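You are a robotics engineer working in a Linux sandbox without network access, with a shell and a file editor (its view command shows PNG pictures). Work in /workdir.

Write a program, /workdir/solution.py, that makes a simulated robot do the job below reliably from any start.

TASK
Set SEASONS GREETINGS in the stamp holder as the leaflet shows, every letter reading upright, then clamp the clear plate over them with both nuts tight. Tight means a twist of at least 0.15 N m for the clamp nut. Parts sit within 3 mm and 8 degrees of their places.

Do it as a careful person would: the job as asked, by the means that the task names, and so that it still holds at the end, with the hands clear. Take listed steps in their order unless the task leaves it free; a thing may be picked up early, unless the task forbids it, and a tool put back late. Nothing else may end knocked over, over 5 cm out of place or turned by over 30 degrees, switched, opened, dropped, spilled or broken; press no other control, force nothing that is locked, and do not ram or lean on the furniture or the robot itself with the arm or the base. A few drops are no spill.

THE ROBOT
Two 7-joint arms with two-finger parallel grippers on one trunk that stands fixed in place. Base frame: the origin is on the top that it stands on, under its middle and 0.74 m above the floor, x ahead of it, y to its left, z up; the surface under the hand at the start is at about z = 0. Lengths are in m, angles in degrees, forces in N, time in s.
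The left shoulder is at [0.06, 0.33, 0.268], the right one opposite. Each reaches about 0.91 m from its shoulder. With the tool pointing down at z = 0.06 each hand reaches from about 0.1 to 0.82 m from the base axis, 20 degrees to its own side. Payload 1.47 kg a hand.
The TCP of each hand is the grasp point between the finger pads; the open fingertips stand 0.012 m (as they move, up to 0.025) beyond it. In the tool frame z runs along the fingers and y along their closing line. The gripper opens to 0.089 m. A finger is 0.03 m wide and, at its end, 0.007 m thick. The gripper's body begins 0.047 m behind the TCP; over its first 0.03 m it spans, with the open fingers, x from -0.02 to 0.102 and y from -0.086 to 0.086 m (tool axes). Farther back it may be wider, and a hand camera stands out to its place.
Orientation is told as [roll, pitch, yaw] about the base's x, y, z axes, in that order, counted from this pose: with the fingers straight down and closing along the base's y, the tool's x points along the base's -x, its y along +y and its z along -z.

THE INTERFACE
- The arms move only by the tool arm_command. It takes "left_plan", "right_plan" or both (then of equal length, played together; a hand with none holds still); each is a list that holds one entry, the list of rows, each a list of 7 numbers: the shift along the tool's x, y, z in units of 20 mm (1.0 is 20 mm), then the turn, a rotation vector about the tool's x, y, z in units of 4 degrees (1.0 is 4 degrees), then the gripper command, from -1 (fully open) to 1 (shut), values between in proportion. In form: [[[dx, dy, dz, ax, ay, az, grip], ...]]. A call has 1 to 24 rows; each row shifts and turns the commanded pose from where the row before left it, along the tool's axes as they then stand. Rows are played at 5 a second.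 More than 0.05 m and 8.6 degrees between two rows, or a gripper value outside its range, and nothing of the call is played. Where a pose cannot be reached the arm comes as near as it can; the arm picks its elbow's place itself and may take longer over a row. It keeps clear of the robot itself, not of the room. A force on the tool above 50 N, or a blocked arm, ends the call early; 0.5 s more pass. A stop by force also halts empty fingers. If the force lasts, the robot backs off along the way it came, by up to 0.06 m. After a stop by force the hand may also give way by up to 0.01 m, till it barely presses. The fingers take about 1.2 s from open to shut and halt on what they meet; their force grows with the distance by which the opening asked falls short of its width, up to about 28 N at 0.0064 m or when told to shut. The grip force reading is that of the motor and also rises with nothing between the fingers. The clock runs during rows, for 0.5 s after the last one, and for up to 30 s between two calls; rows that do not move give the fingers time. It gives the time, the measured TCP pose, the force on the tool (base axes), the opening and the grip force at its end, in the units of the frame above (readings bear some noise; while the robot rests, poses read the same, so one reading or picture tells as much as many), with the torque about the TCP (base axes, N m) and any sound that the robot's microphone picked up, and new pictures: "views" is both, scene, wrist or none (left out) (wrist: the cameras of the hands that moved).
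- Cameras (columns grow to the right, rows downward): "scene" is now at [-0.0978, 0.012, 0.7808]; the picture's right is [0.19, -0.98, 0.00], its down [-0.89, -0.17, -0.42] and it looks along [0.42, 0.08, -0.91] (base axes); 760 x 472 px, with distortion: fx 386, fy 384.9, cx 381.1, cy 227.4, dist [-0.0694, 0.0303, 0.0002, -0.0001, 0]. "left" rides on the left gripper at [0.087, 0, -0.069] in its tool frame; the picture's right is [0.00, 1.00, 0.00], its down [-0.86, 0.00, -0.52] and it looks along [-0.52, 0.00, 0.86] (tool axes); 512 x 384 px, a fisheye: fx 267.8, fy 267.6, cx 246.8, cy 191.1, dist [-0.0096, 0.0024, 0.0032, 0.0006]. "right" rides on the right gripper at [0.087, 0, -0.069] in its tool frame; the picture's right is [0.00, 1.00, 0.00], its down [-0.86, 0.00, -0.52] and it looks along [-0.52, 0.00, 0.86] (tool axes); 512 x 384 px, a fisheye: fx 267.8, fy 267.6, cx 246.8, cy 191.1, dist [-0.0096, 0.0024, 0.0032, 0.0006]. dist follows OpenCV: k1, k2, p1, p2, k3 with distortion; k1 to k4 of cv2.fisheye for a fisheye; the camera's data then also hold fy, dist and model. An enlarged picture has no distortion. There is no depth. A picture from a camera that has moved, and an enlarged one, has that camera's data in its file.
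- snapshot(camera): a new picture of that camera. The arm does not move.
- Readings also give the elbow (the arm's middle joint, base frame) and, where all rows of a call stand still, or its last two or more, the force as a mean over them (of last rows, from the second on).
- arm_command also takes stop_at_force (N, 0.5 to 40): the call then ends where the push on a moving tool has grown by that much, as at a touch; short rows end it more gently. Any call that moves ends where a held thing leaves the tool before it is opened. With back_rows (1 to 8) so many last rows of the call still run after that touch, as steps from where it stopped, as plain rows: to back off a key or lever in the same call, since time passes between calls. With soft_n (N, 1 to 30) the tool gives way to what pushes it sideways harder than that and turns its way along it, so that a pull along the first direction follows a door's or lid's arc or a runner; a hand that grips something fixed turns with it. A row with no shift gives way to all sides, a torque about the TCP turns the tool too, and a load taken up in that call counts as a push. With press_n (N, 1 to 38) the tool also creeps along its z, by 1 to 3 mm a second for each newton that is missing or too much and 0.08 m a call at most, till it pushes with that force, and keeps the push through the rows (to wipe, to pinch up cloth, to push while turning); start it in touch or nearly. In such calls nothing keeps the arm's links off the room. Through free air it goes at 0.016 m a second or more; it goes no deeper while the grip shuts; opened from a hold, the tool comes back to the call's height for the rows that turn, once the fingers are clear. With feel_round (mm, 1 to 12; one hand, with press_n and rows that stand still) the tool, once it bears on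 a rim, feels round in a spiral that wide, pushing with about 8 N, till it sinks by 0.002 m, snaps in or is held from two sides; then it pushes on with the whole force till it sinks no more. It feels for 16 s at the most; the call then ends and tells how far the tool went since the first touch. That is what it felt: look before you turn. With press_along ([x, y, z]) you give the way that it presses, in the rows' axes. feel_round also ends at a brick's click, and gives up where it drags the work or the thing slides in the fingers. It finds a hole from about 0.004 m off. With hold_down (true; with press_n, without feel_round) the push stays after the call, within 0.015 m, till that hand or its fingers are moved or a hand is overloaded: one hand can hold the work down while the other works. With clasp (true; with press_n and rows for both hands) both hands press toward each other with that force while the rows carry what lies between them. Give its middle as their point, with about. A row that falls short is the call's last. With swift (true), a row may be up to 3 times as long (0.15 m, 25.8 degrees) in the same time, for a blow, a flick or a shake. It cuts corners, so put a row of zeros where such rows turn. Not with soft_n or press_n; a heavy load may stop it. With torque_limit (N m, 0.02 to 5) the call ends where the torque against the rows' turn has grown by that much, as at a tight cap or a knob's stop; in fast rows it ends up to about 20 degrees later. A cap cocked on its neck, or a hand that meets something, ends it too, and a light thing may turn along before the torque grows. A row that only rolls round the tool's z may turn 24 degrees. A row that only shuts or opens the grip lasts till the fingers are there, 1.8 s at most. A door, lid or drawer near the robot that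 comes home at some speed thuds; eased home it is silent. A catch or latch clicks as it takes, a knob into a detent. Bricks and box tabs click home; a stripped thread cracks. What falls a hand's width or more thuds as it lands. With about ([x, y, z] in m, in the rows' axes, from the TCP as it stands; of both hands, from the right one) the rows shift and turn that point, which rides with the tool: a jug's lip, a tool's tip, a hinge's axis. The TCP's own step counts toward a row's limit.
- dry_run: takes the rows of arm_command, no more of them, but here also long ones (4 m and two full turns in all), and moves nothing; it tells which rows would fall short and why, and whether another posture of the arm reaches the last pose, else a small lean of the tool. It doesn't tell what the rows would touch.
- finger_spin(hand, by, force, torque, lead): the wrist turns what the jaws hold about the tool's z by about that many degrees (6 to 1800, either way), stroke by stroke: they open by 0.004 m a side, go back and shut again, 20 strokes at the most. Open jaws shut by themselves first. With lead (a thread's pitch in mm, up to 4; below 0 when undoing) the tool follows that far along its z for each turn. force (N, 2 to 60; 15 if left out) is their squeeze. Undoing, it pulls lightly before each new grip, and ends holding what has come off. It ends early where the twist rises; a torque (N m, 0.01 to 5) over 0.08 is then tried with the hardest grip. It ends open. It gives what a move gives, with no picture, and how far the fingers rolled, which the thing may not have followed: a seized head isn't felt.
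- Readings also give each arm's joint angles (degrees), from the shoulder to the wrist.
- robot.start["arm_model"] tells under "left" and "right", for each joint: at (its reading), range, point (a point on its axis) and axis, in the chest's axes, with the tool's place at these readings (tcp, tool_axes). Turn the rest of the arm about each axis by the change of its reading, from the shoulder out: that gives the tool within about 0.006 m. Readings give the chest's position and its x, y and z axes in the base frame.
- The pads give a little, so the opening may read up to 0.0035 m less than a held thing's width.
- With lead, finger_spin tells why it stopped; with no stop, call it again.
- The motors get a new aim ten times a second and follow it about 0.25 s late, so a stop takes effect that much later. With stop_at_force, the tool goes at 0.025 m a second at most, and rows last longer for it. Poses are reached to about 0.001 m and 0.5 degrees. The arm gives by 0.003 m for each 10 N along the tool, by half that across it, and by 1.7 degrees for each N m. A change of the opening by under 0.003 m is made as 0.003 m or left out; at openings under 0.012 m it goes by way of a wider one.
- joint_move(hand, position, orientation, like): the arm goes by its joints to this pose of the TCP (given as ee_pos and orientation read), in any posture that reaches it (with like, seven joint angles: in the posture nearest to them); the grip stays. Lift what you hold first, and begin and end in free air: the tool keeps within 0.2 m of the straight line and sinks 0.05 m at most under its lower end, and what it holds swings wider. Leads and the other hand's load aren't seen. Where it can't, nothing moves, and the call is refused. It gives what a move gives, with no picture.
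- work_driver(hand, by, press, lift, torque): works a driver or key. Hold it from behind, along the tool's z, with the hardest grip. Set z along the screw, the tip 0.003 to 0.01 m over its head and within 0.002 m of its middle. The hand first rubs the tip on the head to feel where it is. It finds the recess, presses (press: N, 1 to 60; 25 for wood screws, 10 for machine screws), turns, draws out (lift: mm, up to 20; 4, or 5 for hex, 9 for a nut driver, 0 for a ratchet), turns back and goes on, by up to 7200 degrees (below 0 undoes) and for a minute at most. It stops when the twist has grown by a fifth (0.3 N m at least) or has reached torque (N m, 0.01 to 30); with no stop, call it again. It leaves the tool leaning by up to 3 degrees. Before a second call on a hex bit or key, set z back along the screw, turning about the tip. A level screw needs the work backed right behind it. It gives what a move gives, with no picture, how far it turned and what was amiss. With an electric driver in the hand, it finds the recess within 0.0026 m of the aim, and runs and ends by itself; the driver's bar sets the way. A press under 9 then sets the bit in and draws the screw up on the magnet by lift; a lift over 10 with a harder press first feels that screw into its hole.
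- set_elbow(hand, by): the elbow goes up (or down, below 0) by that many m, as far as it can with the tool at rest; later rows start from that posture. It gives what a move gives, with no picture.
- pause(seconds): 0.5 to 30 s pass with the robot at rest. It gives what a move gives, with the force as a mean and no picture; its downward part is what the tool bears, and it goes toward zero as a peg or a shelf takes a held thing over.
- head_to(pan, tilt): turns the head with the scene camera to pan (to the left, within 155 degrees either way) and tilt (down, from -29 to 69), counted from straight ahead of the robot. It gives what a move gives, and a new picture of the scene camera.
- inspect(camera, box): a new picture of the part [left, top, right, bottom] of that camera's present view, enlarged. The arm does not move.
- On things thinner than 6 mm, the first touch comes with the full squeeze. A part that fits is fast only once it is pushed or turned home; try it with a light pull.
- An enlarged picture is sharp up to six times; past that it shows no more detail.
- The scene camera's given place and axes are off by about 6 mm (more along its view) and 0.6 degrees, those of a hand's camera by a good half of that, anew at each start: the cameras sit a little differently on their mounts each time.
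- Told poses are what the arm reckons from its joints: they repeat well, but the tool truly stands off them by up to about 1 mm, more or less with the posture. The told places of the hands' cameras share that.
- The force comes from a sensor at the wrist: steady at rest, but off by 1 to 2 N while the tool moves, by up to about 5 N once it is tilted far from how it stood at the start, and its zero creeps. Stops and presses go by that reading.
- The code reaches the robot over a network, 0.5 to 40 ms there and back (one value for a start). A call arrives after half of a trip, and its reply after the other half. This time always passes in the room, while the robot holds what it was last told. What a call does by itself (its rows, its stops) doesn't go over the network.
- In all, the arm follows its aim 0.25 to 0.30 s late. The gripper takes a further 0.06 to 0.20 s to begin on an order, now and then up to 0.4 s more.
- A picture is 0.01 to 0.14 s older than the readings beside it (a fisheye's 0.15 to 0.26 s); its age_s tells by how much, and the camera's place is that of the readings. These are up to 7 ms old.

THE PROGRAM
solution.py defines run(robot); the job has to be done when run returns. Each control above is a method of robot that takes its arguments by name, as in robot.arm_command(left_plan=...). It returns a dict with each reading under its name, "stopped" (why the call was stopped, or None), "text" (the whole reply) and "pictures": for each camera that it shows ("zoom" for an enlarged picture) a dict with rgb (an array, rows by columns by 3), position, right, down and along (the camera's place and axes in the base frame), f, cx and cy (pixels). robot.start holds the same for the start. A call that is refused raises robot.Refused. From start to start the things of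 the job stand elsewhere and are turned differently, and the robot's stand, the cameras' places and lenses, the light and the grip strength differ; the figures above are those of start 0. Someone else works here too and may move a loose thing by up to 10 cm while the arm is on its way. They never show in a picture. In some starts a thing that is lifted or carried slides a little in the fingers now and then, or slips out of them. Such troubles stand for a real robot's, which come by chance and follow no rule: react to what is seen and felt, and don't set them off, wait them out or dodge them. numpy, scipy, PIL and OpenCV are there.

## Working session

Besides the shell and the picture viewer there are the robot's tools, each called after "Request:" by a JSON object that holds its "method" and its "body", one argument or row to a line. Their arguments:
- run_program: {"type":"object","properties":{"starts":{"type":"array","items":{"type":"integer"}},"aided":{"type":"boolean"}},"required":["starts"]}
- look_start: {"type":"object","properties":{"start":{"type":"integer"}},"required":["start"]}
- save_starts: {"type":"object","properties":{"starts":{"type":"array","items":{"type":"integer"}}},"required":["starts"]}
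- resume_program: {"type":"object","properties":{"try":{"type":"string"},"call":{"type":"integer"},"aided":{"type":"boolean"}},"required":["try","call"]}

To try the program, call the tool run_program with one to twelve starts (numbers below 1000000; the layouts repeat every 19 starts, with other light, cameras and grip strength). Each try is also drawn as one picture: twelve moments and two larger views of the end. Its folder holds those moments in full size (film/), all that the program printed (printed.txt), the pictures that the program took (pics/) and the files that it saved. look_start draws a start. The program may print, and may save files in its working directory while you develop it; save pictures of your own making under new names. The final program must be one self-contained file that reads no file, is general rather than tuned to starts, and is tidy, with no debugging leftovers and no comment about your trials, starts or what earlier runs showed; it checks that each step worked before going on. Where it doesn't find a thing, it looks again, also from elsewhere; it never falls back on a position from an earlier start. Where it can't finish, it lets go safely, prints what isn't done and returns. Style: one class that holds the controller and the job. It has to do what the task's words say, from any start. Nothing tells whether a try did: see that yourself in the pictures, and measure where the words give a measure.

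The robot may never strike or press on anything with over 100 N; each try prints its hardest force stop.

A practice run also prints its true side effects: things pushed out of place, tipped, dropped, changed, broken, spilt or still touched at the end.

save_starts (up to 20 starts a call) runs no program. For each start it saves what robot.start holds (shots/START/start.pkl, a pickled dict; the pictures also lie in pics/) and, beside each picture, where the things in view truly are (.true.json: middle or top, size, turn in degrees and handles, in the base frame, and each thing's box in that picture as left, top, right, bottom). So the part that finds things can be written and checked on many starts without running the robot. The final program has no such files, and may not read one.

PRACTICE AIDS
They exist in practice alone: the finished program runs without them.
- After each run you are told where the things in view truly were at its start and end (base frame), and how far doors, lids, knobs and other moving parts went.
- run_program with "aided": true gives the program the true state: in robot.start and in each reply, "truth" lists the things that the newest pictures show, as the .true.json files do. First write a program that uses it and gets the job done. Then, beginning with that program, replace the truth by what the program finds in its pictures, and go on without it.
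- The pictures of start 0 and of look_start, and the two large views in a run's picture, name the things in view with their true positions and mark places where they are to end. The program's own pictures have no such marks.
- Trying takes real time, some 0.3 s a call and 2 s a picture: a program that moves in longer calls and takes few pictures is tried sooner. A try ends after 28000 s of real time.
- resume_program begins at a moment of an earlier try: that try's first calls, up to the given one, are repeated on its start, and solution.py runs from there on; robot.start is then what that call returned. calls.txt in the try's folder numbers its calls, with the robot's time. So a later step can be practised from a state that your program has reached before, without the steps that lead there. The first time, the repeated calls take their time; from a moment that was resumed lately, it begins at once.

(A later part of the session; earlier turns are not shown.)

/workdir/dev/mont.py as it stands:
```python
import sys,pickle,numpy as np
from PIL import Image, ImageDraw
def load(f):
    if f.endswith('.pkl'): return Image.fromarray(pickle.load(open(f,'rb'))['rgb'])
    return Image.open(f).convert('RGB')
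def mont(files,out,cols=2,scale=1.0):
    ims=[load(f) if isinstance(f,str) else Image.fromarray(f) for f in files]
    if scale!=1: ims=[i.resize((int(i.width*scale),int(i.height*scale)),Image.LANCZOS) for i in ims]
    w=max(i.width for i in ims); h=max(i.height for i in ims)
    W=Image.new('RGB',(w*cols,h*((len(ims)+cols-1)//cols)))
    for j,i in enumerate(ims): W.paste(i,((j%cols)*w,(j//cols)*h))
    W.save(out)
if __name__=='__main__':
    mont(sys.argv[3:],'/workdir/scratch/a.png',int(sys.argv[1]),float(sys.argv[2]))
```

```bash
cd /workdir; cat src/e_arm.py src/f_robot.py src/g_survey.py
```

```text
# ---------------------------------------------------------------------------------- kinematics

def arm_geometry(model, reading):
    """An arm's joints and tool in the base frame, at the joint readings that its model is told for."""
    chest = np.eye(4)
    chest[:3, :3] = np.transpose(reading["chest axes"])
    chest[:3, 3] = np.multiply(reading["chest position"], 1000)
    tool = frame(np.multiply(model["tcp"], 1000))
    tool[:3, :3] = Rotation.from_matrix(np.transpose(model["tool_axes"])).as_matrix()
    return SimpleNamespace(points=moved(chest, np.multiply(model["point"], 1000)),
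                           axes=unit(np.array(model["axis"]) @ chest[:3, :3].T), tool=chest @ tool,
                           at=np.array(model["at"]), limits=np.array(model["range"]).T)


def forward(arm, angles):
    """For each row of joint angles: the tool's pose, and a point on and the axis of every joint."""
    motion = np.tile(np.eye(4), (len(angles), 1, 1))
    points, axes = [], []
    for point, axis, turns in zip(arm.points, arm.axes, np.radians(angles - arm.at).T):
        points.append(motion[:, :3, :3] @ point + motion[:, :3, 3])
        axes.append(motion[:, :3, :3] @ axis)
        step = np.tile(np.eye(4), (len(angles), 1, 1))
        step[:, :3, :3] = Rotation.from_rotvec(turns[:, None] * axis).as_matrix()
        step[:, :3, 3] = point - step[:, :3, :3] @ point
        motion = motion @ step
    return motion @ arm.tool, np.stack(points, axis=1), np.stack(axes, axis=1)


def solve(arm, poses):
    """Joint angles with the elbow straight up for each pose, and how far they are from the limits."""
    out = poses[:, :3, 3] - 250 * poses[:, :3, 2] - arm.points[0]
    bearing = np.degrees(np.arctan2(out[:, 1], out[:, 0]))
    yaw = np.degrees(np.arctan2(-poses[:, 0, 1], poses[:, 1, 1]))
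    sense = np.sign(arm.axes[0, 2])
    angles = np.tile([0.0, -10, 0, 125, 0, 60, 0], (len(poses), 1))
    angles[:, 0], angles[:, 6] = sense * bearing, sense * (bearing - yaw) - 180
    free = [0, 1, 3, 4, 5, 6]
    for _ in range(30):
        tools, points, axes = forward(arm, angles)
        turn = np.radians(rotation_vector(poses @ inverse(tools)))
        error = np.hstack([(poses - tools)[:, :3, 3] / 300, turn])
        miss = np.linalg.norm(error, axis=1)
        if miss.max() < 1e-3:
            break
        sway = np.concatenate([np.cross(axes, tools[:, None, :3, 3] - points) / 300, axes], axis=2)[:, free]
        step = np.degrees(np.linalg.solve(sway @ sway.transpose(0, 2, 1) + 1e-3 * np.eye(6),
                                          sway @ error[..., None])[..., 0])
        angles[:, free] += step * 20 / np.maximum(np.abs(step).max(axis=1, keepdims=True), 20)
    angles[:, 6] = (angles[:, 6] + 180) % 360 - 180
    slack = np.minimum(angles - arm.limits[0], arm.limits[1] - angles).min(axis=1)
    slack = np.minimum.reduce([slack, angles[:, 3] - 35, angles[:, 5] - 12, 110 - np.abs(angles[:, 4])])
    return angles, np.where(miss < 5e-3, slack, -100)


def arm_solids(arm, angles, carried):
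    """For each row of joint angles: boxes round the elbow, forearm and wrist, and those the tool carries."""
    tools, points, _ = forward(arm, angles)
    elbow, wrist = points[:, 3], points[:, 5]
    middles = np.stack([elbow, (2 * elbow + wrist) / 3, (elbow + 2 * wrist) / 3, wrist, points[:, 6]], axis=1)
    cubes = np.array([np.diag([half, half, half, 1.0]) for half in (80, 70, 60, 55, 48)])
    return np.concatenate([placed(np.tile(cubes, (len(angles), 1, 1, 1)), middles),
                           tools[:, None] @ carried], axis=1)


def arm_room(arm, angles, carried, obstacles, most):
    """For each row of joint angles: how much room the arm's links have, and how much its tool."""
    solids = arm_solids(arm, angles, carried)
    return np.array([clearance(solids[:, :-len(carried)], obstacles, most),
                     clearance(solids[:, -len(carried):], np.vstack([obstacles, SHOULDER_SOLIDS]), most)])


def path_is_free(arm, stops, carried, obstacles, margin):
    """Does the arm keep that distance, or what it has at either end, while its joints turn from stop to stop?"""
    path = np.vstack([np.linspace(start, end, 2 + int(np.abs(end - start).max() / 1.5))
                      for start, end in zip(stops, stops[1:])])
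    return all(room.min() >= min(room[0], room[-1]) - 2 for room in arm_room(arm, path, carried, obstacles, margin))


def routes(start, end, haven):
    """Lists of poses that lead from start to end, the shortest first."""
    yield [end]
    for height in (30, 70, 150):
        yield [raised(between(start, end, 0.5), height), end]
        yield [raised(start, height), raised(end, height), end]
    for height, shift in itertools.product((0, 60), ((0, 0), (-60, 0), (60, 0), (0, 70), (0, -70))):
        aside = frame((*shift, height))
        yield [aside @ start, aside @ end, end]
        yield [aside @ start, haven, aside @ end, end]
    yield [haven, end]


def grip_merit(tools, widths, obstacles):
    """How good these tool poses are to grip or let go at: upright and with room to spare is best."""
    room = np.full(len(tools), -1.0)
    for width in np.unique(widths):
        chosen = (widths == width) & (tilt(tools) > 110)
        room[chosen] = clearance(tools[chosen, None] @ gripper_solids(width, PLAY), obstacles, 4)
    lean = 180 - tilt(tools)
    return np.where(room > 1.2, 0.12 * room - 0.03 * np.sqrt(lean) - 0.012 * np.maximum(lean - 45, 0), -np.inf)


def skewed(part, turn):
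    """A part's grips, turned about the plumb line through its middle: the pads then meet its edges."""
    kind = KINDS[part.kind]
    middle = frame(np.mean(kind.marks, axis=0))
    poses = middle @ frame(turn=turn * part.pose[2, :3]) @ inverse(middle) @ kind.grips.poses
    return SimpleNamespace(**{**vars(kind.grips), "poses": poses, "widths": kind.grips.widths + abs(turn) / 8})


def promising_pairs(table, merit, goals, floors, count=9000):
    """Pairs of a grip and a goal that would do on a bare mat: the best of each family of grips in turn."""
    on_mat = np.array([raised(goal, MAT_TOP - floor) for goal, floor in zip(goals, floors)])
    _, firsts, attitudes = np.unique(on_mat[:, 2].round(2) + 0.0, axis=0, return_index=True, return_inverse=True)
    grips, tried = (grid.ravel() for grid in np.meshgrid(np.flatnonzero(np.isfinite(merit)), np.arange(len(firsts))))
    merit = merit[grips] + grip_merit(on_mat[firsts[tried]] @ table.poses[grips], table.widths[grips],
                                      boxes((-999, 999, -999, 999, -50, MAT_TOP)))
    families = table.families[grips]
    order = np.lexsort((-merit, families))
    order = order[np.isfinite(merit[order])]
    rank = np.arange(len(order)) - np.searchsorted(families[order], families[order])
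    order = order[np.lexsort((-merit[order], rank))][:count * len(firsts) // len(goals)]
    pairs, chosen = np.nonzero(tried[order, None] == attitudes.ravel())
    return grips[order[pairs]], goals[chosen]


def other_hand(hand):
    return HANDS[1 - HANDS.index(hand)]


# ------------------------------------------------------------------------------------- the job

ATTEMPTS = 20


class Mishap(Exception):
    """A step did not work out."""


class NoWay(Mishap):
    """A hand can't get to a pose."""


class StampJob:
    """Drives the robot and does the job."""

    def __init__(self, robot):
        self.robot = robot
        self.reading = dict(robot.start)
        self.lenses = robot.start["pictures"]
        self.arms = {hand: arm_geometry(robot.start["arm_model"][hand], robot.start) for hand in HANDS}
        self.aims = {hand: self.tool(hand) for hand in HANDS}
        self.openings = {hand: self.width(hand) for hand in HANDS}
        self.mounts = dict.fromkeys(self.lenses, np.eye(4))
        self.jig = self.leaflet = None
        self.parts = []
        self.held = None
        self.prepared = self.clamped = self.stalled = False
        self.failed_grips = []
        self.doubted_points = []
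        self.lying_spots = []

    # ---- readings

    def call(self, control, **arguments):
        try:
            reply = getattr(self.robot, control)(**arguments)
        except self.robot.Refused as refusal:
            raise Mishap(f"{control} was refused: {refusal}") from None
        self.reading.update(reply)
        return reply

    def tool(self, hand):
        pose = frame(np.multiply(self.reading[hand + "_ee_pos"], 1000))
        pose[:3, :3] = Rotation.from_euler("xyz", self.reading[hand + "_orientation"], degrees=True).as_matrix()
        return pose @ TOOL_DOWN

    def joints(self, hand):
        return np.array(self.reading[hand + "_joint angles"])

    def width(self, hand):
        return 1000 * self.reading[hand + "_gripper_width"]

    # ---- what is in the way

    def furniture(self):
        if self.leaflet is None:
            return np.vstack([TRUNK_SOLIDS, FLOORS[:1]])
        return np.vstack([TRUNK_SOLIDS, self.jig @ JIG_SOLIDS, self.jig @ ROOM_SOLIDS, self.leaflet @ LEAFLET_SOLIDS])

    def obstacles(self, apart_from=None):
        return np.vstack([self.furniture()] + [solids_of(part) for part in self.parts if part is not apart_from])

    def carried(self, hand):
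        """The gripper and what it holds, in the tool's frame."""
        solids = gripper_solids(self.width(hand))
        if self.held is not None and self.held.hand == hand:
            solids = np.vstack([solids, inverse(self.held.grip) @ KINDS[self.held.part.kind].solids])
        return solids

    # ---- moves

    def play(self, hand, rows, **options):
        """Play rows of shifts and turns; tells whether they ran to their end."""
        grip = float(np.clip(1 - 2 * self.openings[hand] / WIDEST, -1, 1))
        rows = [[*(np.asarray(row, float) / (20, 20, 20, 4, 4, 4)).tolist(), grip] for row in rows]
        return all(not self.call("arm_command", **{hand + "_plan": [rows[start:start + 24]]}, **options)["stopped"]
                   for start in range(0, len(rows), 24))

    def glide(self, hand, target, step=15, **options):
        """Go straight to a pose and come to rest; tells whether the hand got there."""
        way = inverse(placed(self.tool(hand), self.aims[hand][:3, 3])) @ target
        count = max(1, math.ceil(np.linalg.norm(way[:3, 3]) / step), math.ceil(angle(way, np.eye(4)) / 5))
        turn = rotation_vector(way) / count
        rows = [np.r_[way[:3, 3] @ frame(turn=done * turn)[:3, :3] / count, turn] for done in range(count)]
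        free = self.play(hand, rows + [STILL], **options)
        self.aims[hand] = target if free and distance(self.tool(hand), target) < 1.5 else self.tool(hand)
        return free and distance(self.tool(hand), target) < 4 and angle(self.tool(hand), target) < 4

    def rise(self, hand, height):
        """Go straight up, as far as the trunk leaves room."""
        tool, steps = self.tool(hand), np.arange(0, height + 1, 5)
        room = clearance(np.array([raised(tool, step) @ self.carried(hand) for step in steps]),
                         np.vstack([TRUNK_SOLIDS, SHOULDER_SOLIDS]), 15)
        self.glide(hand, raised(tool, steps[np.logical_and.accumulate(room > room[0] - 2)][-1]))

    def spin(self, hand, by, **options):
        """Turn the nut between the fingers down its stud; gives how far they rolled till the twist rose."""
        reply = self.call("finger_spin", hand=hand, by=float(by), force=15, lead=PITCH, **options)
        self.aims[hand], self.openings[hand] = self.tool(hand), self.width(hand)
        if reply["stopped"] and not any(word in reply["stopped"] for word in ("twist", "too hard")):
            raise Mishap(f"a nut could not be turned: {reply['stopped']}")
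        return reply["fingers rolled"]

    def set_fingers(self, hand, opening):
        self.openings[hand] = opening
        self.play(hand, [STILL])

    def swing(self, hand, pose, like):
        """Go to a pose by the joints; tells whether the robot took the order."""
        orientation = Rotation.from_matrix((pose @ TOOL_DOWN)[:3, :3]).as_euler("xyz", degrees=True)
        try:
            stopped = self.call("joint_move", hand=hand, position=(pose[:3, 3] / 1000).tolist(),
                                orientation=orientation.tolist(), like=like.tolist())["stopped"]
        except Mishap:
            return False
        self.aims[hand] = self.tool(hand) if stopped else pose
        if stopped:
            raise Mishap(f"the {hand} hand was stopped on its way")
        return True

    def travel(self, hand, target):
        """Go to a pose on the first of several routes that is free."""
        arm, other = self.arms[hand], other_hand(hand)
        obstacles = np.vstack([self.obstacles(self.held and self.held.part),
                               arm_solids(self.arms[other], self.joints(other)[None], self.carried(other))[0]])
        refusals = 0
        for margin, route in itertools.product((32, 14, 8), routes(self.tool(hand), target, PARKED[hand])):
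            angles, slack = solve(arm, np.array(route))
            stops = [self.joints(hand), *angles]
            if slack.min() > 0 and path_is_free(arm, stops, self.carried(hand), obstacles, margin):
                if all(self.swing(hand, pose, like) for pose, like in zip(route, angles)):
                    return
                refusals += 1
                if refusals == 5:
                    break
        raise NoWay(f"the {hand} hand has no free way")

    def park(self, hand):
        if distance(self.tool(hand), PARKED[hand]) > 10 or angle(self.tool(hand), PARKED[hand]) > 10:
            self.travel(hand, PARKED[hand])

    def reach(self, hand, target, descent=0):
        """Bring one hand to rest at a pose, at last straight down by the descent, with the other one out of its way."""
        self.park(other_hand(hand))
        if distance(self.tool(hand), target) > 10 or angle(self.tool(hand), target) > 10:
            self.travel(hand, raised(target, descent))
        if not self.glide(hand, target):
            raise Mishap(f"the {hand} hand was stopped on its way")

    # ---- pictures

    def look(self, camera, points, half, apart_from=None):
        """An enlarged view that shows this much to each side of a point, or of several."""
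        lens = self.lenses[camera]
        pose = (self.tool(camera) @ HAND_CAMERA if camera in HANDS else camera_pose(lens)) @ self.mounts[camera]
        sides = np.array([(1, 0, 0), (-1, 0, 0), (0, 1, 0), (0, -1, 0)]) * (1, 1 if camera in HANDS else 0.62, 0)
        local = (moved(inverse(pose), points).reshape(-1, 1, 3) + half * sides).reshape(-1, 3)
        off_axis = np.hypot(local[:, 0], local[:, 1]) + 1e-9
        spread = np.arctan2(off_axis, local[:, 2]) / off_axis if camera in HANDS else 1 / local[:, 2]
        pixels = local[:, :2] * spread[:, None] * lens["f"] + (lens["cx"], lens["cy"])
        size = np.array(lens["rgb"].shape[1::-1])
        box = np.r_[np.clip(pixels.min(axis=0), 0, size - 30), np.clip(pixels.max(axis=0), 30, size)]
        picture = self.call("inspect", camera=camera, box=np.round(box).astype(int).tolist())["pictures"]["zoom"]
        blockers = [self.tool(camera) @ grown(gripper_solids(self.width(camera))[:4], 0.3)] if camera in HANDS else []
        if self.prepared:
            blockers += [grown(self.jig @ FLOORS[1:], -3), grown(self.leaflet @ LEAFLET_SOLIDS, -3)]
            blockers += [solids_of(part) for part in self.parts if part.kind == "peg" and part is not apart_from]
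        return SimpleNamespace(image=picture["rgb"].astype(np.float32), pose=pose, jig=self.jig,
                               f=picture["f"], centre=np.array([picture["cx"], picture["cy"]]),
                               blockers=np.vstack([np.zeros((0, 4, 4))] + blockers))

    # ---- getting to know the table

    def prepare(self):
        """Find the holder and the leaflet, and use the holder to calibrate the cameras."""
        for hand in HANDS:
            self.park(hand)
        for pan, down in ((0, 62), (15, 55), (-15, 55), (0, 69)):
            self.lenses = {**self.lenses, **self.call("head_to", pan=pan, tilt=down)["pictures"]}
            wide = self.look("scene", np.array([370, 0, 0]), 400)
            seen = find_holder(wide, brown_bars(wide, HOLDER_TOP, 248))
            if seen is not None:
                break
        else:
            raise Mishap("the holder is not in sight")
        self.jig = levelled(placed(seen, along_sight(wide, seen[:3, 3], 0)))
        self.note_leaflet(wide)
        self.mounts = dict.fromkeys(self.lenses, np.eye(4))
        self.jig = self.calibrate_hand("left")
        second = self.calibrate_hand("right")
        if distance(self.jig, second) > 3:
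            raise Mishap("the hands' cameras do not agree on where the holder is")
        self.jig = between(self.jig, second, 0.5)
        self.park_both()
        view = self.look("scene", moved(self.jig, (0, 0, HOLDER_TOP)), 190)
        seen = find_holder(view, [self.jig])
        if seen is None:
            raise Mishap("the head camera has lost the holder")
        mount, _ = calibrate([view], HOLDER_SHAPE, [seen], self.jig, (5, 5, 8, 0.6, 0.6, 0.6), (0.01,) * 6)
        self.mounts["scene"] = self.mounts["scene"] @ mount
        self.note_leaflet(self.look("scene", np.array([370, 0, 0]), 400))
        self.prepared = True

    def park_both(self):
        for hand in sorted(HANDS, key=lambda hand: self.tool(hand)[2, 3]):
            self.park(hand)

    def note_leaflet(self, view):
        self.leaflet = find_leaflet(view, self.jig)
        if self.leaflet is None:
            raise Mishap("the leaflet is not in sight")

    def calibrate_hand(self, hand):
        """Find how a hand's camera sits on it; gives the jig's pose as that hand sees it."""
        self.set_fingers(hand, 16 + PLAY)
        views, seen = [], []
        for yaw, shift in itertools.product((90, -90), (-70, 20)):
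            self.reach(hand, self.jig @ frame((0, 0, 170), (0, 0, yaw)) @ TOOL_DOWN @ frame((shift, 0, 0)))
            views.append(self.look(hand, moved(self.jig, (0, 0, HOLDER_TOP)), 125))
            seen.append(find_holder(views[-1], [self.jig]))
        if any(pose is None for pose in seen):
            raise Mishap(f"the {hand} camera does not show the holder")
        mount, jig = calibrate(views, HOLDER_SHAPE, seen, self.jig, (5, 5, 5, 0.6, 0.6, 0.6), (20, 20, 0.01, 0.01, 0.01, 3))
        self.mounts[hand] = self.mounts[hand] @ mount
        return jig

    def missing(self, kind):
        return sum(place.kind == kind for place in PLACES) - sum(part.kind == kind for part in self.parts)

    def occupant(self, place):
        """The part that sits in a place the right way, or None; a nut may be anywhere on its stud."""
        goal = self.jig @ place.pose
        turns = (0, 180) if place.letter == "S" else right_turns(place)
        shift, turn = KINDS[place.kind].leeway
        for part in self.parts:
            if ((part.kind, part.letter) == (place.kind, place.letter) and distance(part.pose, goal) < shift
                    and min(angle(part.pose, pose) for pose in turned_about(goal, turns)) < turn):
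                return part
        return None

    def note(self, view, part):
        """Add a part that a view shows, unless it is known already."""
        if part.kind != "plate":
            part.pose = rested(view, part, 60)
        rivals = [other for other in self.parts if other.kind == part.kind]
        if self.missing(part.kind) and all(distance(part.pose, other.pose) > 11 for other in rivals):
            self.parts.append(part)

    def doubt(self, pose):
        return 0.1 * sum(np.linalg.norm(pose[:2, 3] - point[:2]) < 20 for point in self.doubted_points)

    def note_parts(self, views):
        """Add the parts that these views show clearly; gives the likely ones that they show less well."""
        found = [(support - self.doubt(part.pose), view, part) for view in views
                 for finder in (find_standing_pegs, find_nuts, find_plates) for support, part in finder(view)]
        for support, view, part in sorted(found, key=lambda entry: -entry[0]):
            if support > 0.5:
                self.note(view, part)
        tried, corners = [], None
        while self.missing("peg") and len(tried) < 14:
            if corners is None:
                known = [solids_of(part)[:1 if part.kind == "plate" else 3] for part in self.parts]
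                known = grown(np.vstack(known + [self.jig @ RAILS]), 1)
                corners = sorted(((strength, index, point, rest) for index, rest in
                                  enumerate(without(view, known) for view in views)
                                  for strength, point in wooden_corners(rest)), key=lambda entry: entry[0])
            if not corners:
                break
            _, index, point, rest = corners.pop()
            if not any(index == other and np.linalg.norm(point - spot) < 8 for other, spot in tried):
                tried.append((index, point))
                pose, support = find_fallen_peg(rest, point)
                found.append((support - self.doubt(pose), rest, new_part("peg", pose)))
                if found[-1][0] > 0.72:
                    self.note(*found[-1][1:])
                    corners = None
        return found

    def batches_of_views(self):
        """Views of the mat, of the table round it and, if the job has stalled, into the head's blind spots."""
        for xs, ys in (((130, 315, 500), (-320, 0, 320)), ((0, 680), (-320, 0, 320)), ((130, 315, 500), (-570, 600))):
            yield [self.look("scene", np.array([x, y, MAT_TOP]), 190) for x in xs for y in ys]
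        for hand, side in zip(HANDS, (1, -1)) if self.stalled else ():
            views = []
            for x, y, yaw in ((230, 60, 180), (290, 230, 180), (300, 380, 180), (420, 270, 0), (420, 90, 0)):
                tool = frame((x, side * y, 210), (0, 0, yaw + side * 20)) @ TOOL_DOWN
                try:
                    self.reach(hand, tool)
                except Mishap:
                    continue
                views.append(self.look(hand, moved(tool, (-60, 0, 190)), 130))
            yield views

    def survey(self):
        """Find the loose parts, looking farther afield while some are missing."""
        self.parts = [part for part in self.parts if part.fixed]
        self.park_both()
        found = []
        for views in self.batches_of_views():
            found += self.note_parts(views)
            if not any(map(self.missing, KINDS)):
                break
        if all(map(self.occupant, LETTER_PLACES)):
            # The head camera can't tell the plate from the holder under it: a hand has to look there.
            on_holder = raised(self.jig @ PLATE_PLACE.pose, 5)
            found.append((0.45 - self.doubt(on_holder), None, new_part("plate", on_holder)))
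        for support, view, part in sorted(found, key=lambda entry: -entry[0]):
            if support + self.doubt(part.pose) > 0.35 if self.stalled else support > 0.6:
                self.note(view, part)
        self.stalled = True
```

```bash
cd /workdir; cat src/h_plan.py src/i_handle.py src/j_job.py
```

```text
    # ---- planning

    def free_spots(self, part, shunned):
        """Some roomy spots on the mat and the racks, well apart from one another and from the shunned boxes."""
        obstacles = self.obstacles(part)
        tops = corners_of(obstacles)[..., 2].max(axis=1)
        chosen = []
        for points, count in ((MAT_SPOTS, 8), (RACK_SPOTS, 4)):
            spots = np.array([self.jig @ frame(point) for point in points])
            standing = (spots @ boxes((-8, 8, -8, 8, 0, 35)))[:, None]
            room = clearance(standing, obstacles[tops > spots[0, 2, 3] + 1], 32)
            nearest = np.min([np.linalg.norm(spots[:, :2, 3] - arm.points[0, :2], axis=1)
                              for arm in self.arms.values()], axis=0)
            merit = room - 0.01 * distance(spots, part.pose) - 0.3 * np.maximum(280 - nearest, 0)
            merit[(room < 14) | (clearance(standing, shunned, 60) < 60)] = -np.inf
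            for _ in range(count):
                if np.isfinite(merit.max()):
                    chosen.append(spots[np.argmax(merit)])
                    merit[distance(spots, chosen[-1]) < 65] = -np.inf
        return chosen

    def plan(self, part, goals, table):
        """The best hand, grip and goal to take a part to one of some poses, or None."""
        if not goals:
            return None
        obstacles, goals = self.obstacles(part), np.array(goals)
        picks = part.pose @ table.poses
        merit = table.holds + grip_merit(picks, table.widths, obstacles)
        merit += 0.2 * np.any([angle(picks, self.tool(hand)) < 12 for hand in HANDS], axis=0)
        grips, goals = promising_pairs(table, merit, goals, floor_under(self.jig, goals[:, :3, 3]))
        puts = goals @ table.poses[grips]
        merit = merit[grips] + grip_merit(puts, table.widths[grips], obstacles)
        best, found = -np.inf, None
        order = np.argsort(-merit)[:np.isfinite(merit).sum()]
        for start in range(0, len(order), 250):
            batch = order[start:start + 250]
            for hand in HANDS:
                total = merit[batch] + self.arm_merit(hand, picks[grips[batch]], puts[batch], obstacles)
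                if total.max() > best:
                    best, index = total.max(), batch[np.argmax(total)]
                    found = SimpleNamespace(part=part, hand=hand, grip=table.poses[grips[index]],
                                            width=table.widths[grips[index]], goal=goals[index], place=None)
            if found is not None:
                break
        return found

    def arm_merit(self, hand, picks, puts, obstacles):
        """How well an arm gets to these pairs of tool poses."""
        arm, other = self.arms[hand], self.arms[other_hand(hand)]
        parked = arm_solids(other, solve(other, PARKED[other_hand(hand)][None])[0], gripper_solids(40))[0]
        back = frame((0, 0, -STANDOFF))
        angles, slack = solve(arm, np.vstack([picks @ back, picks, raised(puts, 60), puts]))
        room = arm_room(arm, angles, gripper_solids(0)[-3:], np.vstack([obstacles, parked]), 5).min(axis=0)
        angles, slack, room = angles.reshape(4, -1, 7), slack.reshape(4, -1).min(axis=0), room.reshape(4, -1).min(axis=0)
        turns = np.abs(np.diff([np.tile(self.joints(hand), (len(picks), 1)), *angles], axis=0)).max(axis=2)
        ends = np.array([picks, puts])
        stretch = np.maximum(np.linalg.norm(ends[..., :2, 3] - arm.points[0, :2], axis=-1) - 500, 0).sum(axis=0)
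        merit = 0.005 * np.minimum(slack, 25) - 0.0005 * turns.sum(axis=0) - 0.002 * stretch
        for failed in (pose for name, pose in self.failed_grips if name == hand):
            merit -= 0.3 * ((distance(ends, failed) < 25) & (angle(ends, failed) < 20)).any(axis=0)
        return np.where((slack > 5) & (room > 3) & (turns[1] < 40) & (turns[3] < 40), merit, -np.inf)

    def plan_aside(self, part, shunned=np.zeros((0, 4, 4))):
        """A plan that sets a part down on a free spot, upright if it can be done.

        Else a nut is let go at a slant from which it settles flat, or the part is laid on its side.
        """
        kind = KINDS[part.kind]
        if part.kind == "plate":
            rails = self.jig @ frame(PLATE_REST)
            free = clearance(raised(rails, 3) @ kind.solids[None], self.obstacles(part), 2)[0] > 1
            return self.plan(part, turned_about(rails, (0, 180)) if free else [], kind.grips)
        spots = [pose for spot in self.free_spots(part, shunned) for pose in turned_about(spot, range(0, 360, 30))]
        if not spots:
            return None
        plan = self.plan(part, [raised(spot, kind.foot) for spot in spots], kind.grips)
        if plan is None and part.kind == "nut":
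            slanting = [spot @ frame((0, 0, 11), (0, 30, 0)) for spot in spots[:48]]
            plan = self.plan(part, [pose for goal in slanting for pose in turned_about(goal, kind.turns)], kind.grips)
        for skew, lying in itertools.product((0, 12, -12, 20, -20), kind.lying):
            plan = plan or self.plan(part, self.lying_goals(part, spots, lying), skewed(part, skew))
        return plan

    def lying_goals(self, part, spots, lying):
        """New ways to lay a part on its side, where a slanting hand has most room to take it and stand it up."""
        kind, obstacles = KINDS[part.kind], self.obstacles(part)
        spots = [spot for spot in spots if all(distance(spot, used) > 30 for used in self.lying_spots)] or spots
        slanting = [frame(tip, (0, lean, 0)) @ frame((0, 0, FINGERTIP), (0, 0, turn)) @ TOOL_DOWN
                    for turn in (0, 180) for tip, lean in (((9, 0, 16), 40), ((-2, 0, 14), 53))]
        tools = np.array([spot @ tool for spot in spots for tool in slanting])
        merit = grip_merit(tools, np.full(len(tools), kind.fine_grips.widths[0]), obstacles)
        merit += np.max([self.arm_merit(hand, tools, tools, obstacles) for hand in HANDS], axis=0)
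        merit = np.maximum(merit, -3).reshape(-1, 2, 2).sum(axis=2).max(axis=1)
        best = np.argsort(-merit)[:min(np.sum(merit > merit.max() - 1), 40)]
        return [pose for index in best for pose in turned_about(spots[index] @ lying, kind.turns)]

    def fitting(self, place):
        """The loose parts that fit a place or may fit it, the easiest first."""
        parts = [part for part in self.parts
                 if not part.fixed and part.kind == place.kind and part.letter in (place.letter, None)]
        return sorted(parts, key=lambda part: (part.letter is None, tilt(part.pose) > 8,
                                               min(distance(part.pose, self.tool(hand)) for hand in HANDS)))

    def plan_for(self, place):
        """The next move that brings a fitting part nearer to a place."""
        goals = turned_about(self.jig @ place.pose, right_turns(place))
        loose, fitting = [part for part in self.parts if not part.fixed], self.fitting(place)
        needed = goals[0] @ KINDS[place.kind].solids
        for part in loose:
            if part.kind != "plate" and clearance(solids_of(part)[None], needed, 2)[0] < 2:
                return self.plan_aside(part, needed)
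        for part in fitting:
            plan = self.plan(part, goals, KINDS[part.kind].fine_grips)
            if plan is not None:
                plan.place = place
            if plan := plan or self.plan_aside(part):
                return plan
        for part in fitting:
            needed = solids_of(part)
            if part.kind == "plate":
                needed = np.vstack([needed, self.jig @ frame(PLATE_REST) @ PLATE_SOLIDS])
            rooms = clearance(np.array([solids_of(other)[:2] for other in loose]), needed, 45)
            for room, other in sorted(zip(rooms, loose), key=lambda entry: entry[0]):
                if other is not part and room < 45 and (plan := self.plan_aside(other, needed)):
                    return plan
        return None

    # ---- handling parts

    def measure(self, hand, part):
        """Look at a part from close by and correct what is known of it."""
        kind = KINDS[part.kind]
        marks = moved(part.pose, kind.marks)
        middle = marks.mean(axis=0)
        view = self.look(hand, marks, 40, part)
        shape = LETTER_SHAPES.get(part.letter, kind.shape)
        if part.kind == "plate":
            pose, support = find_plate(view, part.pose)
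        elif part.kind == "nut":
            pose, support = find_nut(view, middle)
            pose = min(turned_about(pose, range(0, 360, 3)), key=lambda turned: angle(turned, part.pose))
        else:
            pose, support = locate(view, shape, turned_about(part.pose, (0, -8, 8)), 12, (4, 4, 3, 6, 6, 6), "peg")
            if support < 0.65:
                pose, support = max((pose, support), find_fallen_peg(view, middle), key=lambda fit: fit[1])
        if support < 0.5:
            self.doubted_points.append(middle)
            raise Mishap(f"a {part.kind} is not where it was seen")
        part.pose = pose
        if part.kind == "plate":
            return
        square = squared(pose, 7)
        if square is not None:
            part.pose = square
        if part.kind == "peg":
            letter, pose, score = read_letter(view, part.pose @ frame((0, 0, 8)), LETTERS_SQUARE, 4)
            if tilt(part.pose) > 8:
                part.letter = None
            elif score > 0.8:
                part.letter, part.pose = letter, pose
        if square is not None:
            part.pose = rested(view, part, 6 if tilt(square) > 8 else 2.5)
            part.pose, _ = fit_shape(view, LETTER_SHAPES.get(part.letter, kind.shape), part.pose, (1.2, 0.8, 0.6),
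                                     (1, 1, 0.4, 0.1, 0.1, 3))

    def examine(self, part):
        """Measure a part from wherever a hand gets a good view of it."""
        middle, obstacles = part.pose[:3, 3], self.obstacles(part)
        tools = np.array([frame(middle, (0, 0, yaw)) @ frame(turn=(0, lean, 0)) @ TOOL_DOWN @ frame((0, 0, -90))
                          for yaw in range(0, 360, 30) for lean in (-20, 0, 20)])
        blind = [hidden(middle[None], eye, grown(obstacles, -1))[0] for eye in (tools @ HAND_CAMERA)[:, :3, 3]]
        merit = np.where(blind, -np.inf, grip_merit(tools, np.full(len(tools), 36), obstacles))
        merit = np.array([merit + self.arm_merit(hand, tools, tools, obstacles) for hand in HANDS])
        if not np.isfinite(merit.max()):
            raise Mishap(f"no hand gets a view of a {part.kind}")
        side, index = np.unravel_index(np.argmax(merit), merit.shape)
        self.set_fingers(HANDS[side], 36)
        self.reach(HANDS[side], tools[index])
        self.measure(HANDS[side], part)

    def open_for(self, plan):
        if abs(self.openings[plan.hand] - plan.width - PLAY) > 1:
            self.set_fingers(plan.hand, plan.width + PLAY)

    def approach(self, plan):
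        """Bring the open fingers round a part."""
        hand, target = plan.hand, plan.part.pose @ plan.grip
        self.open_for(plan)
        self.failed_grips.append((hand, target))
        if not (self.glide(hand, target @ frame((0, 0, -22)))
                and self.glide(hand, target, step=4, stop_at_force=5)):
            raise Mishap(f"the fingers met something on their way to a {plan.part.kind}")

    def pick(self, plan):
        hand, part = plan.hand, plan.part
        self.approach(plan)
        self.held = SimpleNamespace(hand=hand, part=part, grip=inverse(part.pose) @ self.tool(hand), width=plan.width,
                                    origin=self.tool(hand))
        self.set_fingers(hand, 0)
        self.check_hold()
        self.failed_grips.pop()
        self.rise(hand, 70)
        self.check_hold()

    def holds(self):
        return self.held is not None and -4.5 < self.width(self.held.hand) - self.held.width < 2

    def check_hold(self):
        if not self.holds():
            raise Mishap(f"the {self.held.part.kind} is not between the fingers")

    def height_over(self, goal):
        """How high the held part is over a pose."""
        return (self.tool(self.held.hand) @ inverse(self.held.grip) - goal)[2, 3]

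    def holder_shape(self):
        """The holder's edges with those of the letters that are set."""
        heads = [square_edges(*place.pose[:2, 3], 7.6, 7.6, PEG_SEAT + 7.9, 4) for place in LETTER_PLACES
                 if self.occupant(place) is not None]
        studs = [side_edges((0, y, PLATE_SEAT + 1), 3, STUD_TOP - PLATE_SEAT - 2, 1) for y in STUDS]
        return np.vstack([HOLDER_SHAPE[0], *heads, *studs]), ()

    def sight_held(self, goal, in_holder):
        """Measure how the held part sits in the fingers; gives the goal as the same picture shows it."""
        hand, part = self.held.hand, self.held.part
        kind, tool = KINDS[part.kind], self.tool(hand)
        expected = tool @ inverse(self.held.grip)
        view = self.look(hand, np.vstack([moved(expected, kind.marks), moved(goal, kind.marks)]), 40, part)
        poses = [placed(frame(turn=turn * tool[:3, 1]) @ expected, expected[:3, 3]) for turn in range(-30, 31, 6)]
        shape = LETTER_SHAPES.get(part.letter, kind.shape)
        pose, support = fit_shape(view, shape, expected, (1.5, 1, 0.7, 0.5), (0.4, 0.5, 0.5, 0.6, 2, 0.6), axes=tool)
        if support < 0.7 or distance(pose, expected) > 1.2:
            for sigmas in ((0.5, 0.5, 5, 0.6, 3, 0.6), (4, 0.5, 5, 0.6, 15, 0.6)):
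                again = locate(view, shape, poses, 10, sigmas, part.kind, anchor=expected, axes=tool)
                if again[1] > support + 0.04:
                    pose, support = again
        if support < 0.55 and not in_holder:
            poses = [placed(frame(turn=turn * tool[:3, 2]) @ pose, pose[:3, 3]) for pose in poses
                     for turn in range(-20, 21, 10)]
            again = locate(view, shape, poses, 10, (4, 2, 5, 8, 15, 12), part.kind, anchor=expected, axes=tool)
            if again[1] > support + 0.1:
                pose, support = again
        if support < 0.35:
            raise Mishap(f"the {part.kind} can't be made out in the fingers")
        self.held.grip = inverse(pose) @ tool
        if not in_holder:
            return goal
        view.blockers = np.vstack([view.blockers, grown(pose @ kind.solids[:1 if part.kind == "plate" else 3], 0.5)])
        jig, support = fit_shape(view, self.holder_shape(), self.jig, (2.5, 1.8, 1.2, 0.8, 0.6), (2, 2, 0.6, 0.05, 0.05, 0.3))
        if support < 0.1:
            raise Mishap("the holder can't be made out")
        return jig @ inverse(self.jig) @ goal

    def put(self, plan):
        hand, part = plan.hand, plan.part
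        entry = KINDS[part.kind].entry if plan.place else 0
        aside = frame(self.jig[:3, :3] @ KINDS[part.kind].lookout)
        self.failed_grips.append((hand, plan.goal @ plan.grip))
        for _ in range(3):
            self.reach(hand, aside @ raised(plan.goal, entry + 20) @ self.held.grip, 30)
            self.check_hold()
            before = self.held.grip
            goal = self.sight_held(plan.goal, plan.place is not None)
            if distance(before, self.held.grip) < 2.5 and angle(before, self.held.grip) < 4:
                break
        if part.kind == "plate":
            self.glide(hand, raised(goal, entry + 20) @ self.held.grip)
        self.glide(hand, raised(goal, entry + 4) @ self.held.grip)
        if plan.place:
            self.insert(goal)
        else:
            self.glide(hand, raised(goal, -1.5) @ self.held.grip, step=2, stop_at_force=4)
        if plan.place and part.kind == "nut":
            self.run_down(goal)
        self.let_go(hand, plan.width)
        self.failed_grips.pop()
        part.pose, self.stalled = goal, False
        if tilt(goal) > 60:
            self.lying_spots.append(goal)
        self.measure(hand, part)

    def insert(self, goal):
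        """Lower the held part into its place, and feel for the way in if a rim stops it."""
        hand, kind = self.held.hand, KINDS[self.held.part.kind]
        self.glide(hand, raised(goal, -1.5) @ self.held.grip, step=2, stop_at_force=kind.push)
        if self.height_over(goal) > kind.caught:
            self.play(hand, [STILL] * 3, press_n=10, feel_round=3)
            self.aims[hand] = self.tool(hand)
        self.check_hold()
        if self.height_over(goal) > kind.caught:
            raise Mishap(f"the {self.held.part.kind} does not go in")

    def run_down(self, goal):
        """Screw the held nut down its stud till it nearly bears on the plate."""
        hand, left = self.held.hand, (self.height_over(goal) - 0.8) * 360 / PITCH
        self.held = None
        for by in (left / 2, left / 2):
            if self.spin(hand, by) < by - 20:
                break

    def let_go(self, hand, width):
        self.held = None
        self.set_fingers(hand, width + PLAY)
        self.glide(hand, self.tool(hand) @ frame((0, 0, -STANDOFF)))

    def stand_over(self, plan):
        """Bring the open hand to where it sees the part that it is to take."""
        self.open_for(plan)
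        self.reach(plan.hand, plan.part.pose @ plan.grip @ frame((0, 0, -STANDOFF)))

    # ---- the steps of the job

    def fill(self, place):
        """Bring a fitting part into a place, by as many moves as it takes."""
        measured = []
        for _ in range(24):
            part = self.occupant(place)
            if part is not None:
                part.fixed = True
                return
            plan = self.plan_for(place)
            if plan is None:
                unseen = [part for part in self.fitting(place) if not any(part is other for other in measured)]
                if not unseen:
                    raise Mishap(f"no {place.letter or place.kind} can be taken")
                self.examine(unseen[0])
                measured.append(unseen[0])
                continue
            looks = sum(part is plan.part for part in measured)
            tool, lookout = self.tool(plan.hand), plan.part.pose @ plan.grip @ frame((0, 0, -STANDOFF))
            if not (looks and distance(tool, lookout) < 20 and angle(tool, lookout) < 20):
                try:
                    self.stand_over(plan)
                except NoWay:
                    self.failed_grips.append((plan.hand, plan.part.pose @ plan.grip))
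                    continue
                if looks < 3:
                    self.measure(plan.hand, plan.part)
                    measured.append(plan.part)
                    continue
            measured.clear()
            self.pick(plan)
            self.put(plan)
        raise Mishap(f"no {place.letter or place.kind} came into its place")

    def check_letters(self):
        """Read all letters in the holder once more, from close by where the head camera leaves a doubt."""
        self.park_both()
        view = self.look("scene", moved(self.jig, (0, 0, PEG_SEAT)), 130)
        for place in LETTER_PLACES:
            part = self.occupant(place)
            letter, pose, score = read_letter(view, raised(part.pose, 8), LETTERS_SQUARE, 8)
            if letter == part.letter and score > 0.75 and (letter in "INOS" or angle(pose, part.pose) < 45):
                continue
            part.fixed = False
            self.examine(part)
            if self.occupant(place) is None:
                raise Mishap(f"the {place.letter} is no longer in its place")
            part.fixed = True

    def tighten(self, place):
        """Try a nut with the test twist, then turn it on; tells whether it was tight already."""
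        nut = self.occupant(place)
        plan = self.plan(nut, [nut.pose], KINDS["nut"].fine_grips)
        if plan is None:
            raise Mishap("a nut can't be reached")
        nut.fixed = False
        self.stand_over(plan)
        self.measure(plan.hand, nut)
        if self.occupant(place) is None:
            raise Mishap("a nut is not on its stud")
        nut.fixed = True
        self.approach(plan)
        self.failed_grips.pop()
        self.set_fingers(plan.hand, 0)
        self.play(plan.hand, [(0, 0, 0, 0, 0, 3)] * 8, torque_limit=TEST_TWIST)
        was_tight = "torque" in (self.reading["stopped"] or "") and nut.pose[2, 3] < NUT_SEAT + 2.5
        self.spin(plan.hand, 180 + np.clip(nut.pose[2, 3] - NUT_SEAT - 1, 0, 4) * 360 / PITCH, torque=FULL_TWIST)
        self.let_go(plan.hand, plan.width)
        return was_tight

    def clamp(self):
        """Tighten the nuts by turns, so that the plate stays level, till both are found tight."""
        before = False
        for place in NUT_PLACES * 7:
            was_tight = self.tighten(place)
            if before and was_tight:
                self.clamped = True
                return
            before = was_tight
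        raise Mishap("the nuts do not get tight")

    def work(self):
        """Do whatever is left of the job."""
        if not self.prepared:
            self.prepare()
        self.survey()
        if self.occupant(PLATE_PLACE) is None:
            for place in LETTER_PLACES:
                self.fill(place)
            self.check_letters()
        for place in (PLATE_PLACE, *NUT_PLACES):
            self.fill(place)
        if not self.clamped:
            self.clamp()
        self.park_both()

    def put_back(self):
        """Lower the held part to where it was taken from or, with no way there, straight down."""
        hand, origin = self.held.hand, self.held.origin
        try:
            if distance(self.tool(hand), origin) > 10:
                self.rise(hand, 40)
                self.reach(hand, raised(origin, 25), 30)
        except Mishap:
            origin = raised(self.tool(hand), -self.tool(hand)[2, 3])
        self.glide(hand, origin, step=2, stop_at_force=4)

    def recover(self):
        """Put back what is held and draw the fingers out of the work."""
        with contextlib.suppress(Mishap):
            if self.holds():
                self.put_back()
        with contextlib.suppress(Mishap):
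            if self.held is not None:
                self.let_go(self.held.hand, self.held.width)
            for hand in HANDS:
                if self.tool(hand)[2, 3] < 110:
                    self.glide(hand, self.tool(hand) @ frame((0, 0, -STANDOFF)))

    def undone(self):
        open_places = [place for place in PLACES if self.jig is None or self.occupant(place) is None]
        return [f"set the {place.letter or place.kind}" for place in open_places] + ["tighten the nuts"] * (not self.clamped)

    def run(self):
        for _ in range(ATTEMPTS):
            try:
                self.work()
                print("The letters are set and the plate is clamped.")
                return
            except (Mishap, ValueError) as mishap:
                print("Trouble:", mishap)
                self.recover()
        print("Not done:", ", ".join(self.undone()) or "draw the hands back")


def run(robot):
    StampJob(robot).run()
```

```bash
cd /workdir; python3 dev/lg.py 035 16 | grep -v " read " | cut -c1-140; cat dev/sv.py dev/off.py; ls runs/035_start62 | head -20
```

```text
== 035_start57 DONE 981.5 1458 c460 texts 0 tight 2 slides 
   445.1 aside plate r [146, 188, 13] 19/22 -> [230, 10, 22] t0
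   497.1 aside nut l [133, -23, 8] 7/7 -> [205, -25, 18] t0
   662.6 aside nut l [119, -156, 8] 7/7 -> [378, 259, 35] t0
== 035_start61 DONE 969.9 1451 c456 texts 0 tight 2 slides 
   407.2 aside G r [474, 328, 8] 53/38 -> [428, -241, 54] t0
   657.9 aside nut l [221, -294, 13] 7/38 -> [475, 55, 18] t0
== 035_start62 FAIL 808.4 1231 c603 texts 0 tight 0 slides 13.3@127.8 5.4@130.2 3.2@156.8 3.0@409.1
   127.8 aside A r [503, -246, 8] 38/52 -> [382, -196, 35] t90
   156.8 aside A r [381, -194, 34] 45/45 -> [378, -188, 54] t0
   504.0 aside plate l [239, -59, 18] 0/0 -> [235, -135, 18] t0
   528.9 aside plate l [190, -23, 18] 0/0 -> [425, 46, 18] t0
   539.2 c385 MISHAP in measure a plate is not where it was seen
   560.0 c400 MISHAP in measure a plate is not where it was seen
   581.2 c415 MISHAP in measure a plate is not where it was seen
   600.8 c430 MISHAP in measure a plate is not where it was seen
   634.7 aside plate l [425, 46, 18] 0/0 -> [425, 106, 18] t0
   639.8 c458 MISHAP in fill no hand gets a view of a plate
   644.1 c470 MISHAP in fill no hand gets a view of a plate
   ... 8 more
== 035_start66 DONE 1194.8 1793 c545 texts 0 tight 4 slides 
   131.7 aside A r [554, -200, 8] 0/0 -> [432, -181, 35] t90
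   154.2 aside A r [432, -180, 35] 53/37 -> [427, -189, 54] t0
   177.3 aside A r [471, -304, 8] 30/60 -> [427, -141, 54] t0
   502.6 aside G r [299, -321, 8] 0/0 -> [372, -198, 35] t90
   526.5 aside G r [372, -201, 35] 45/45 -> [427, -141, 54] t0
== 035_start67 DONE 1155.3 1799 c632 texts 0 tight 2 slides 
   69.7 c62 MISHAP in pick the peg is not between the fingers
   340.4 c266 MISHAP in reach the right hand was stopped on its way
   479.8 c376 MISHAP in travel the left hand was stopped on its way
   694.8 c454 MISHAP in fill no nut can be taken
   699.0 c476 MISHAP in fill no nut can be taken
   789.5 aside nut r [216, 364, 12] 8/0 -> [273, 141, 22] t90
   823.7 aside nut l [272, 142, 22] 53/7 -> [275, -14, 21] t30
== 035_start68 DONE 1045.5 1683 c489 texts 0 tight 2 slides 
   325.2 aside T l [306, 322, 37] 0/0 -> [378, 259, 54] t0
   459.0 aside plate r [163, -138, 15] 14/8 -> [230, 10, 22] t0
   508.8 aside nut r [137, 43, 8] 0/0 -> [205, 45, 18] t0
   664.2 c384 MISHAP in travel the left hand has no free way
   664.2 c384 MISHAP in travel the left hand has no free way
   664.2 c384 MISHAP in travel the left hand has no free way
   664.2 c384 MISHAP in travel the left hand has no free way
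   664.2 c384 MISHAP in travel the left hand has no free way
   664.2 c384 MISHAP in travel the left hand has no free way
   664.2 c384 MISHAP in travel the left hand has no free way
   664.2 c384 MISHAP in travel the left hand has no free way
   664.2 c384 MISHAP in travel the left hand has no free way
   664.2 c384 MISHAP in travel the left hand has no free way
   664.2 c384 MISHAP in travel the left hand has no free way
   664.2 c384 MISHAP in travel the left hand has no free way
   664.2 c384 MISHAP in travel the left hand has no free way
   ... 13 more
== 035_start69 DONE 1088.6 1623 c500 texts 0 tight 2 slides 
   424.9 aside G r [551, -186, 8] 0/0 -> [428, -180, 35] t90
   449.1 aside G r [429, -180, 35] 53/38 -> [373, -141, 54] t0
   560.5 aside nut r [215, 176, 8] 0/0 -> [475, -35, 18] t0
   720.5 c404 MISHAP in measure a nut is not where it was seen
== 035_start72 DONE 1082.5 1644 c498 texts 0 tight 2 slides 7.1@447.9
   418.2 aside G r [533, 5, 25] 29/30 -> [435, -145, 35] t90
   447.9 aside G r [437, -146, 35] 45/45 -> [427, -140, 54] t0
   478.1 aside G l [270, 436, 8] 38/53 -> [432, 270, 35] t90
   503.5 aside G l [432, 270, 35] 45/45 -> [295, -64, 37] t0
== 035_start73 DONE 943.9 1399 c429 texts 0 tight 2 slides 2.6@278.2
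   606.2 aside nut l [221, -129, 14] 11/37 -> [373, 261, 35] t0
== 035_start75 DONE 1263.1 1845 c585 texts 1 tight 2 slides 3.7@655.0
   360.9 aside I r [533, -137, 24] 37/11 -> [294, -135, 18] t90
   384.2 aside I r [295, -134, 18] 30/60 -> [428, -189, 54] t0
   476.9 aside G l [536, -161, 8] 38/38 -> [428, 270, 35] t90
   498.3 c337 MISHAP in call joint_move was refused: it found no way there; nothing moved
   499.4 c338 MISHAP in call joint_move was refused: it found no way there; nothing moved
   503.8 c340 MISHAP in call joint_move was refused: it found no way there; nothing moved
   511.9 c343 MISHAP in call joint_move was refused: it found no way there; nothing moved
   516.0 c344 MISHAP in call joint_move was refused: it found no way there; nothing moved
   516.0 c344 MISHAP in travel the left hand has no free way
   558.4 c370 MISHAP in travel the left hand was stopped on its way
   593.3 c386 MISHAP in fill no G can be taken
   655.0 aside G l [462, 289, 35] 45/45 -> [285, -65, 37] t0
   816.0 aside nut r [138, 182, 8] 15/15 -> [255, 95, 21] t30
== 035_start79 DONE 1330.8 1877 c599 texts 0 tight 2 slides 
   323.7 aside E l [265, 424, 8] 38/52 -> [427, 261, 54] t0
   527.6 aside nut l [219, -147, 12] 10/30 -> [255, -125, 18] t0
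   683.8 c389 MISHAP in call joint_move was refused: it found no way there; nothing moved
   690.3 c391 MISHAP in call joint_move was refused: it found no way there; nothing moved
   699.4 c394 MISHAP in call joint_move was refused: it found no way there; nothing moved
   699.4 c394 MISHAP in call joint_move was refused: it found no way there; nothing moved
   702.4 c395 MISHAP in call joint_move was refused: it found no way there; nothing moved
   702.4 c395 MISHAP in travel the right hand has no free way
   702.4 c395 MISHAP in call joint_move was refused: it found no way there; nothing moved
   708.5 c396 MISHAP in call joint_move was refused: it found no way there; nothing moved
   709.5 c397 MISHAP in call joint_move was refused: it found no way there; nothing moved
   710.6 c398 MISHAP in call joint_move was refused: it found no way there; nothing moved
   712.7 c399 MISHAP in call joint_move was refused: it found no way there; nothing moved
   712.7 c399 MISHAP in travel the right hand has no free way
   712.7 c399 MISHAP in call joint_move was refused: it found no way there; nothing moved
   718.7 c400 MISHAP in call joint_move was refused: it found no way there; nothing moved
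   ... 126 more
== 035_start83 DONE 997.3 1525 c464 texts 0 tight 2 slides 
   433.6 aside S l [484, -22, 23] 6/45 -> [377, 212, 54] t0
   509.4 aside nut r [82, 67, 8] 22/22 -> [205, 45, 18] t0
   686.2 aside nut l [170, -252, 11] 5/30 -> [235, -115, 18] t0
# python3 dev/sv.py RUNDIR cols scale id id ...   -> scratch/a.png with fits drawn (id:  plain picture with 'n' suffix)
import sys,pickle,cv2,numpy as np,glob
sys.path.insert(0,'/workdir/dev')
from mont import mont
d=glob.glob('/workdir/runs/'+sys.argv[1]+'*')[0];fits=[]
try:
    f=open(d+'/fits.pkl','rb')
    while 1: fits.append(pickle.load(f))
except Exception: pass
ims=[];z=float(sys.argv[3])
for a in sys.argv[4:]:
    i=int(a.rstrip('n'));v=pickle.load(open(d+'/v%04d.pkl'%i,'rb'));im=cv2.resize(cv2.imdecode(v.image,1),None,fx=z,fy=z,interpolation=cv2.INTER_AREA if z<1 else cv2.INTER_CUBIC)
    if not a.endswith('n'):
        for k,(j,px,s) in enumerate([f for f in fits if f[0]==i][-2:]):
            for u in px: cv2.circle(im,tuple(int(x) for x in ((u+.5)*z-.5)*16),14,[(0,255,0),(255,0,255)][k],-1,cv2.LINE_AA,4)
    cv2.putText(im,str(i),(3,14),0,.5,(255,255,0),1);ims.append(im)
mont(ims,'/workdir/scratch/a.png',int(sys.argv[2]))
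# offline planning: load(run, survey number) -> job ; chain(job, part) prints the moves that stand a part up
exec(open('/workdir/solution.py').read().split('# ---- development only')[0])
import pickle,time,glob,re,os,sys
np.set_printoptions(precision=1,suppress=True,linewidth=200)
def view(run,i):
    v=pickle.load(open('/workdir/runs/%s/v%04d.pkl'%(run,i),'rb')); v.image=cv2.imdecode(v.image,1).astype(np.float32); return v
def load(run,k,filled=0):
    class R: start=pickle.load(open('/workdir/shots/0/start.pkl','rb'))
    job=StampJob(R); job.mounts,job.jig,job.leaflet,job.lenses=pickle.load(open('/workdir/runs/%s/prepared.pkl'%run,'rb'))
    for h in HANDS: job.reading[h+'_joint angles']=solve(job.arms[h],PARKED[h][None])[0][0]
    cache='/tmp/parts_%s_%d_%d.pkl'%(run,k,filled)
    if os.path.exists(cache): job.parts=pickle.load(open(cache,'rb')); return job
    for p in PLACES[:filled]: job.parts.append(new_part(p.kind,job.jig@p.pose,p.letter)); job.parts[-1].fixed=True
    c=int([l for l in open('/workdir/runs/%s/log.txt'%run) if ' survey ' in l][k].split()[2][1:]); vs=[]
    while os.path.exists('/workdir/runs/%s/v%04d.pkl'%(run,c)) and len(vs)<21: vs.insert(0,view(run,c)); c-=1
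    vs=vs[-(21 if len(vs)>=21 else 15 if len(vs)>=15 else 9):]
    job.park_both=lambda:None; job.batches_of_views=lambda:[b for b in (vs[:9],vs[9:15],vs[15:]) if b]; job.survey()
    pickle.dump(job.parts,open(cache,'wb')); return job
def nearest(job,x,y): return min(job.parts,key=lambda p:np.hypot(p.pose[0,3]-x,p.pose[1,3]-y))
def chain(job,part):
    out=[]; pose=part.pose
    for k in range(4):
        t=time.time(); p=job.plan_aside(part)
        if p is None: out.append('NONE %.0fs'%(time.time()-t)); break
        out.append('%s w%.0f %.0f/%.0f %s t%.0f %.0fs'%(p.hand[0],p.width,180-tilt(part.pose@p.grip),180-tilt(p.goal@p.grip),p.goal[:2,3].round(),tilt(p.goal),time.time()-t)); part.pose=p.goal; job.lying_spots.append(p.goal)
        if tilt(p.goal)<31: break
    print(part.kind,part.letter,pose[:3,3],'t%.0f:'%tilt(pose),' -> '.join(out),flush=True); part.pose=pose
calls.txt
film
film.png
fits.pkl
log.txt
pics
prepared.pkl
printed.txt
solution.py
v0004.pkl
v0008.pkl
v0011.pkl
v0014.pkl
v0017.pkl
v0022.pkl
v0025.pkl
v0028.pkl
v0031.pkl
v0033.pkl
v0034.pkl
```

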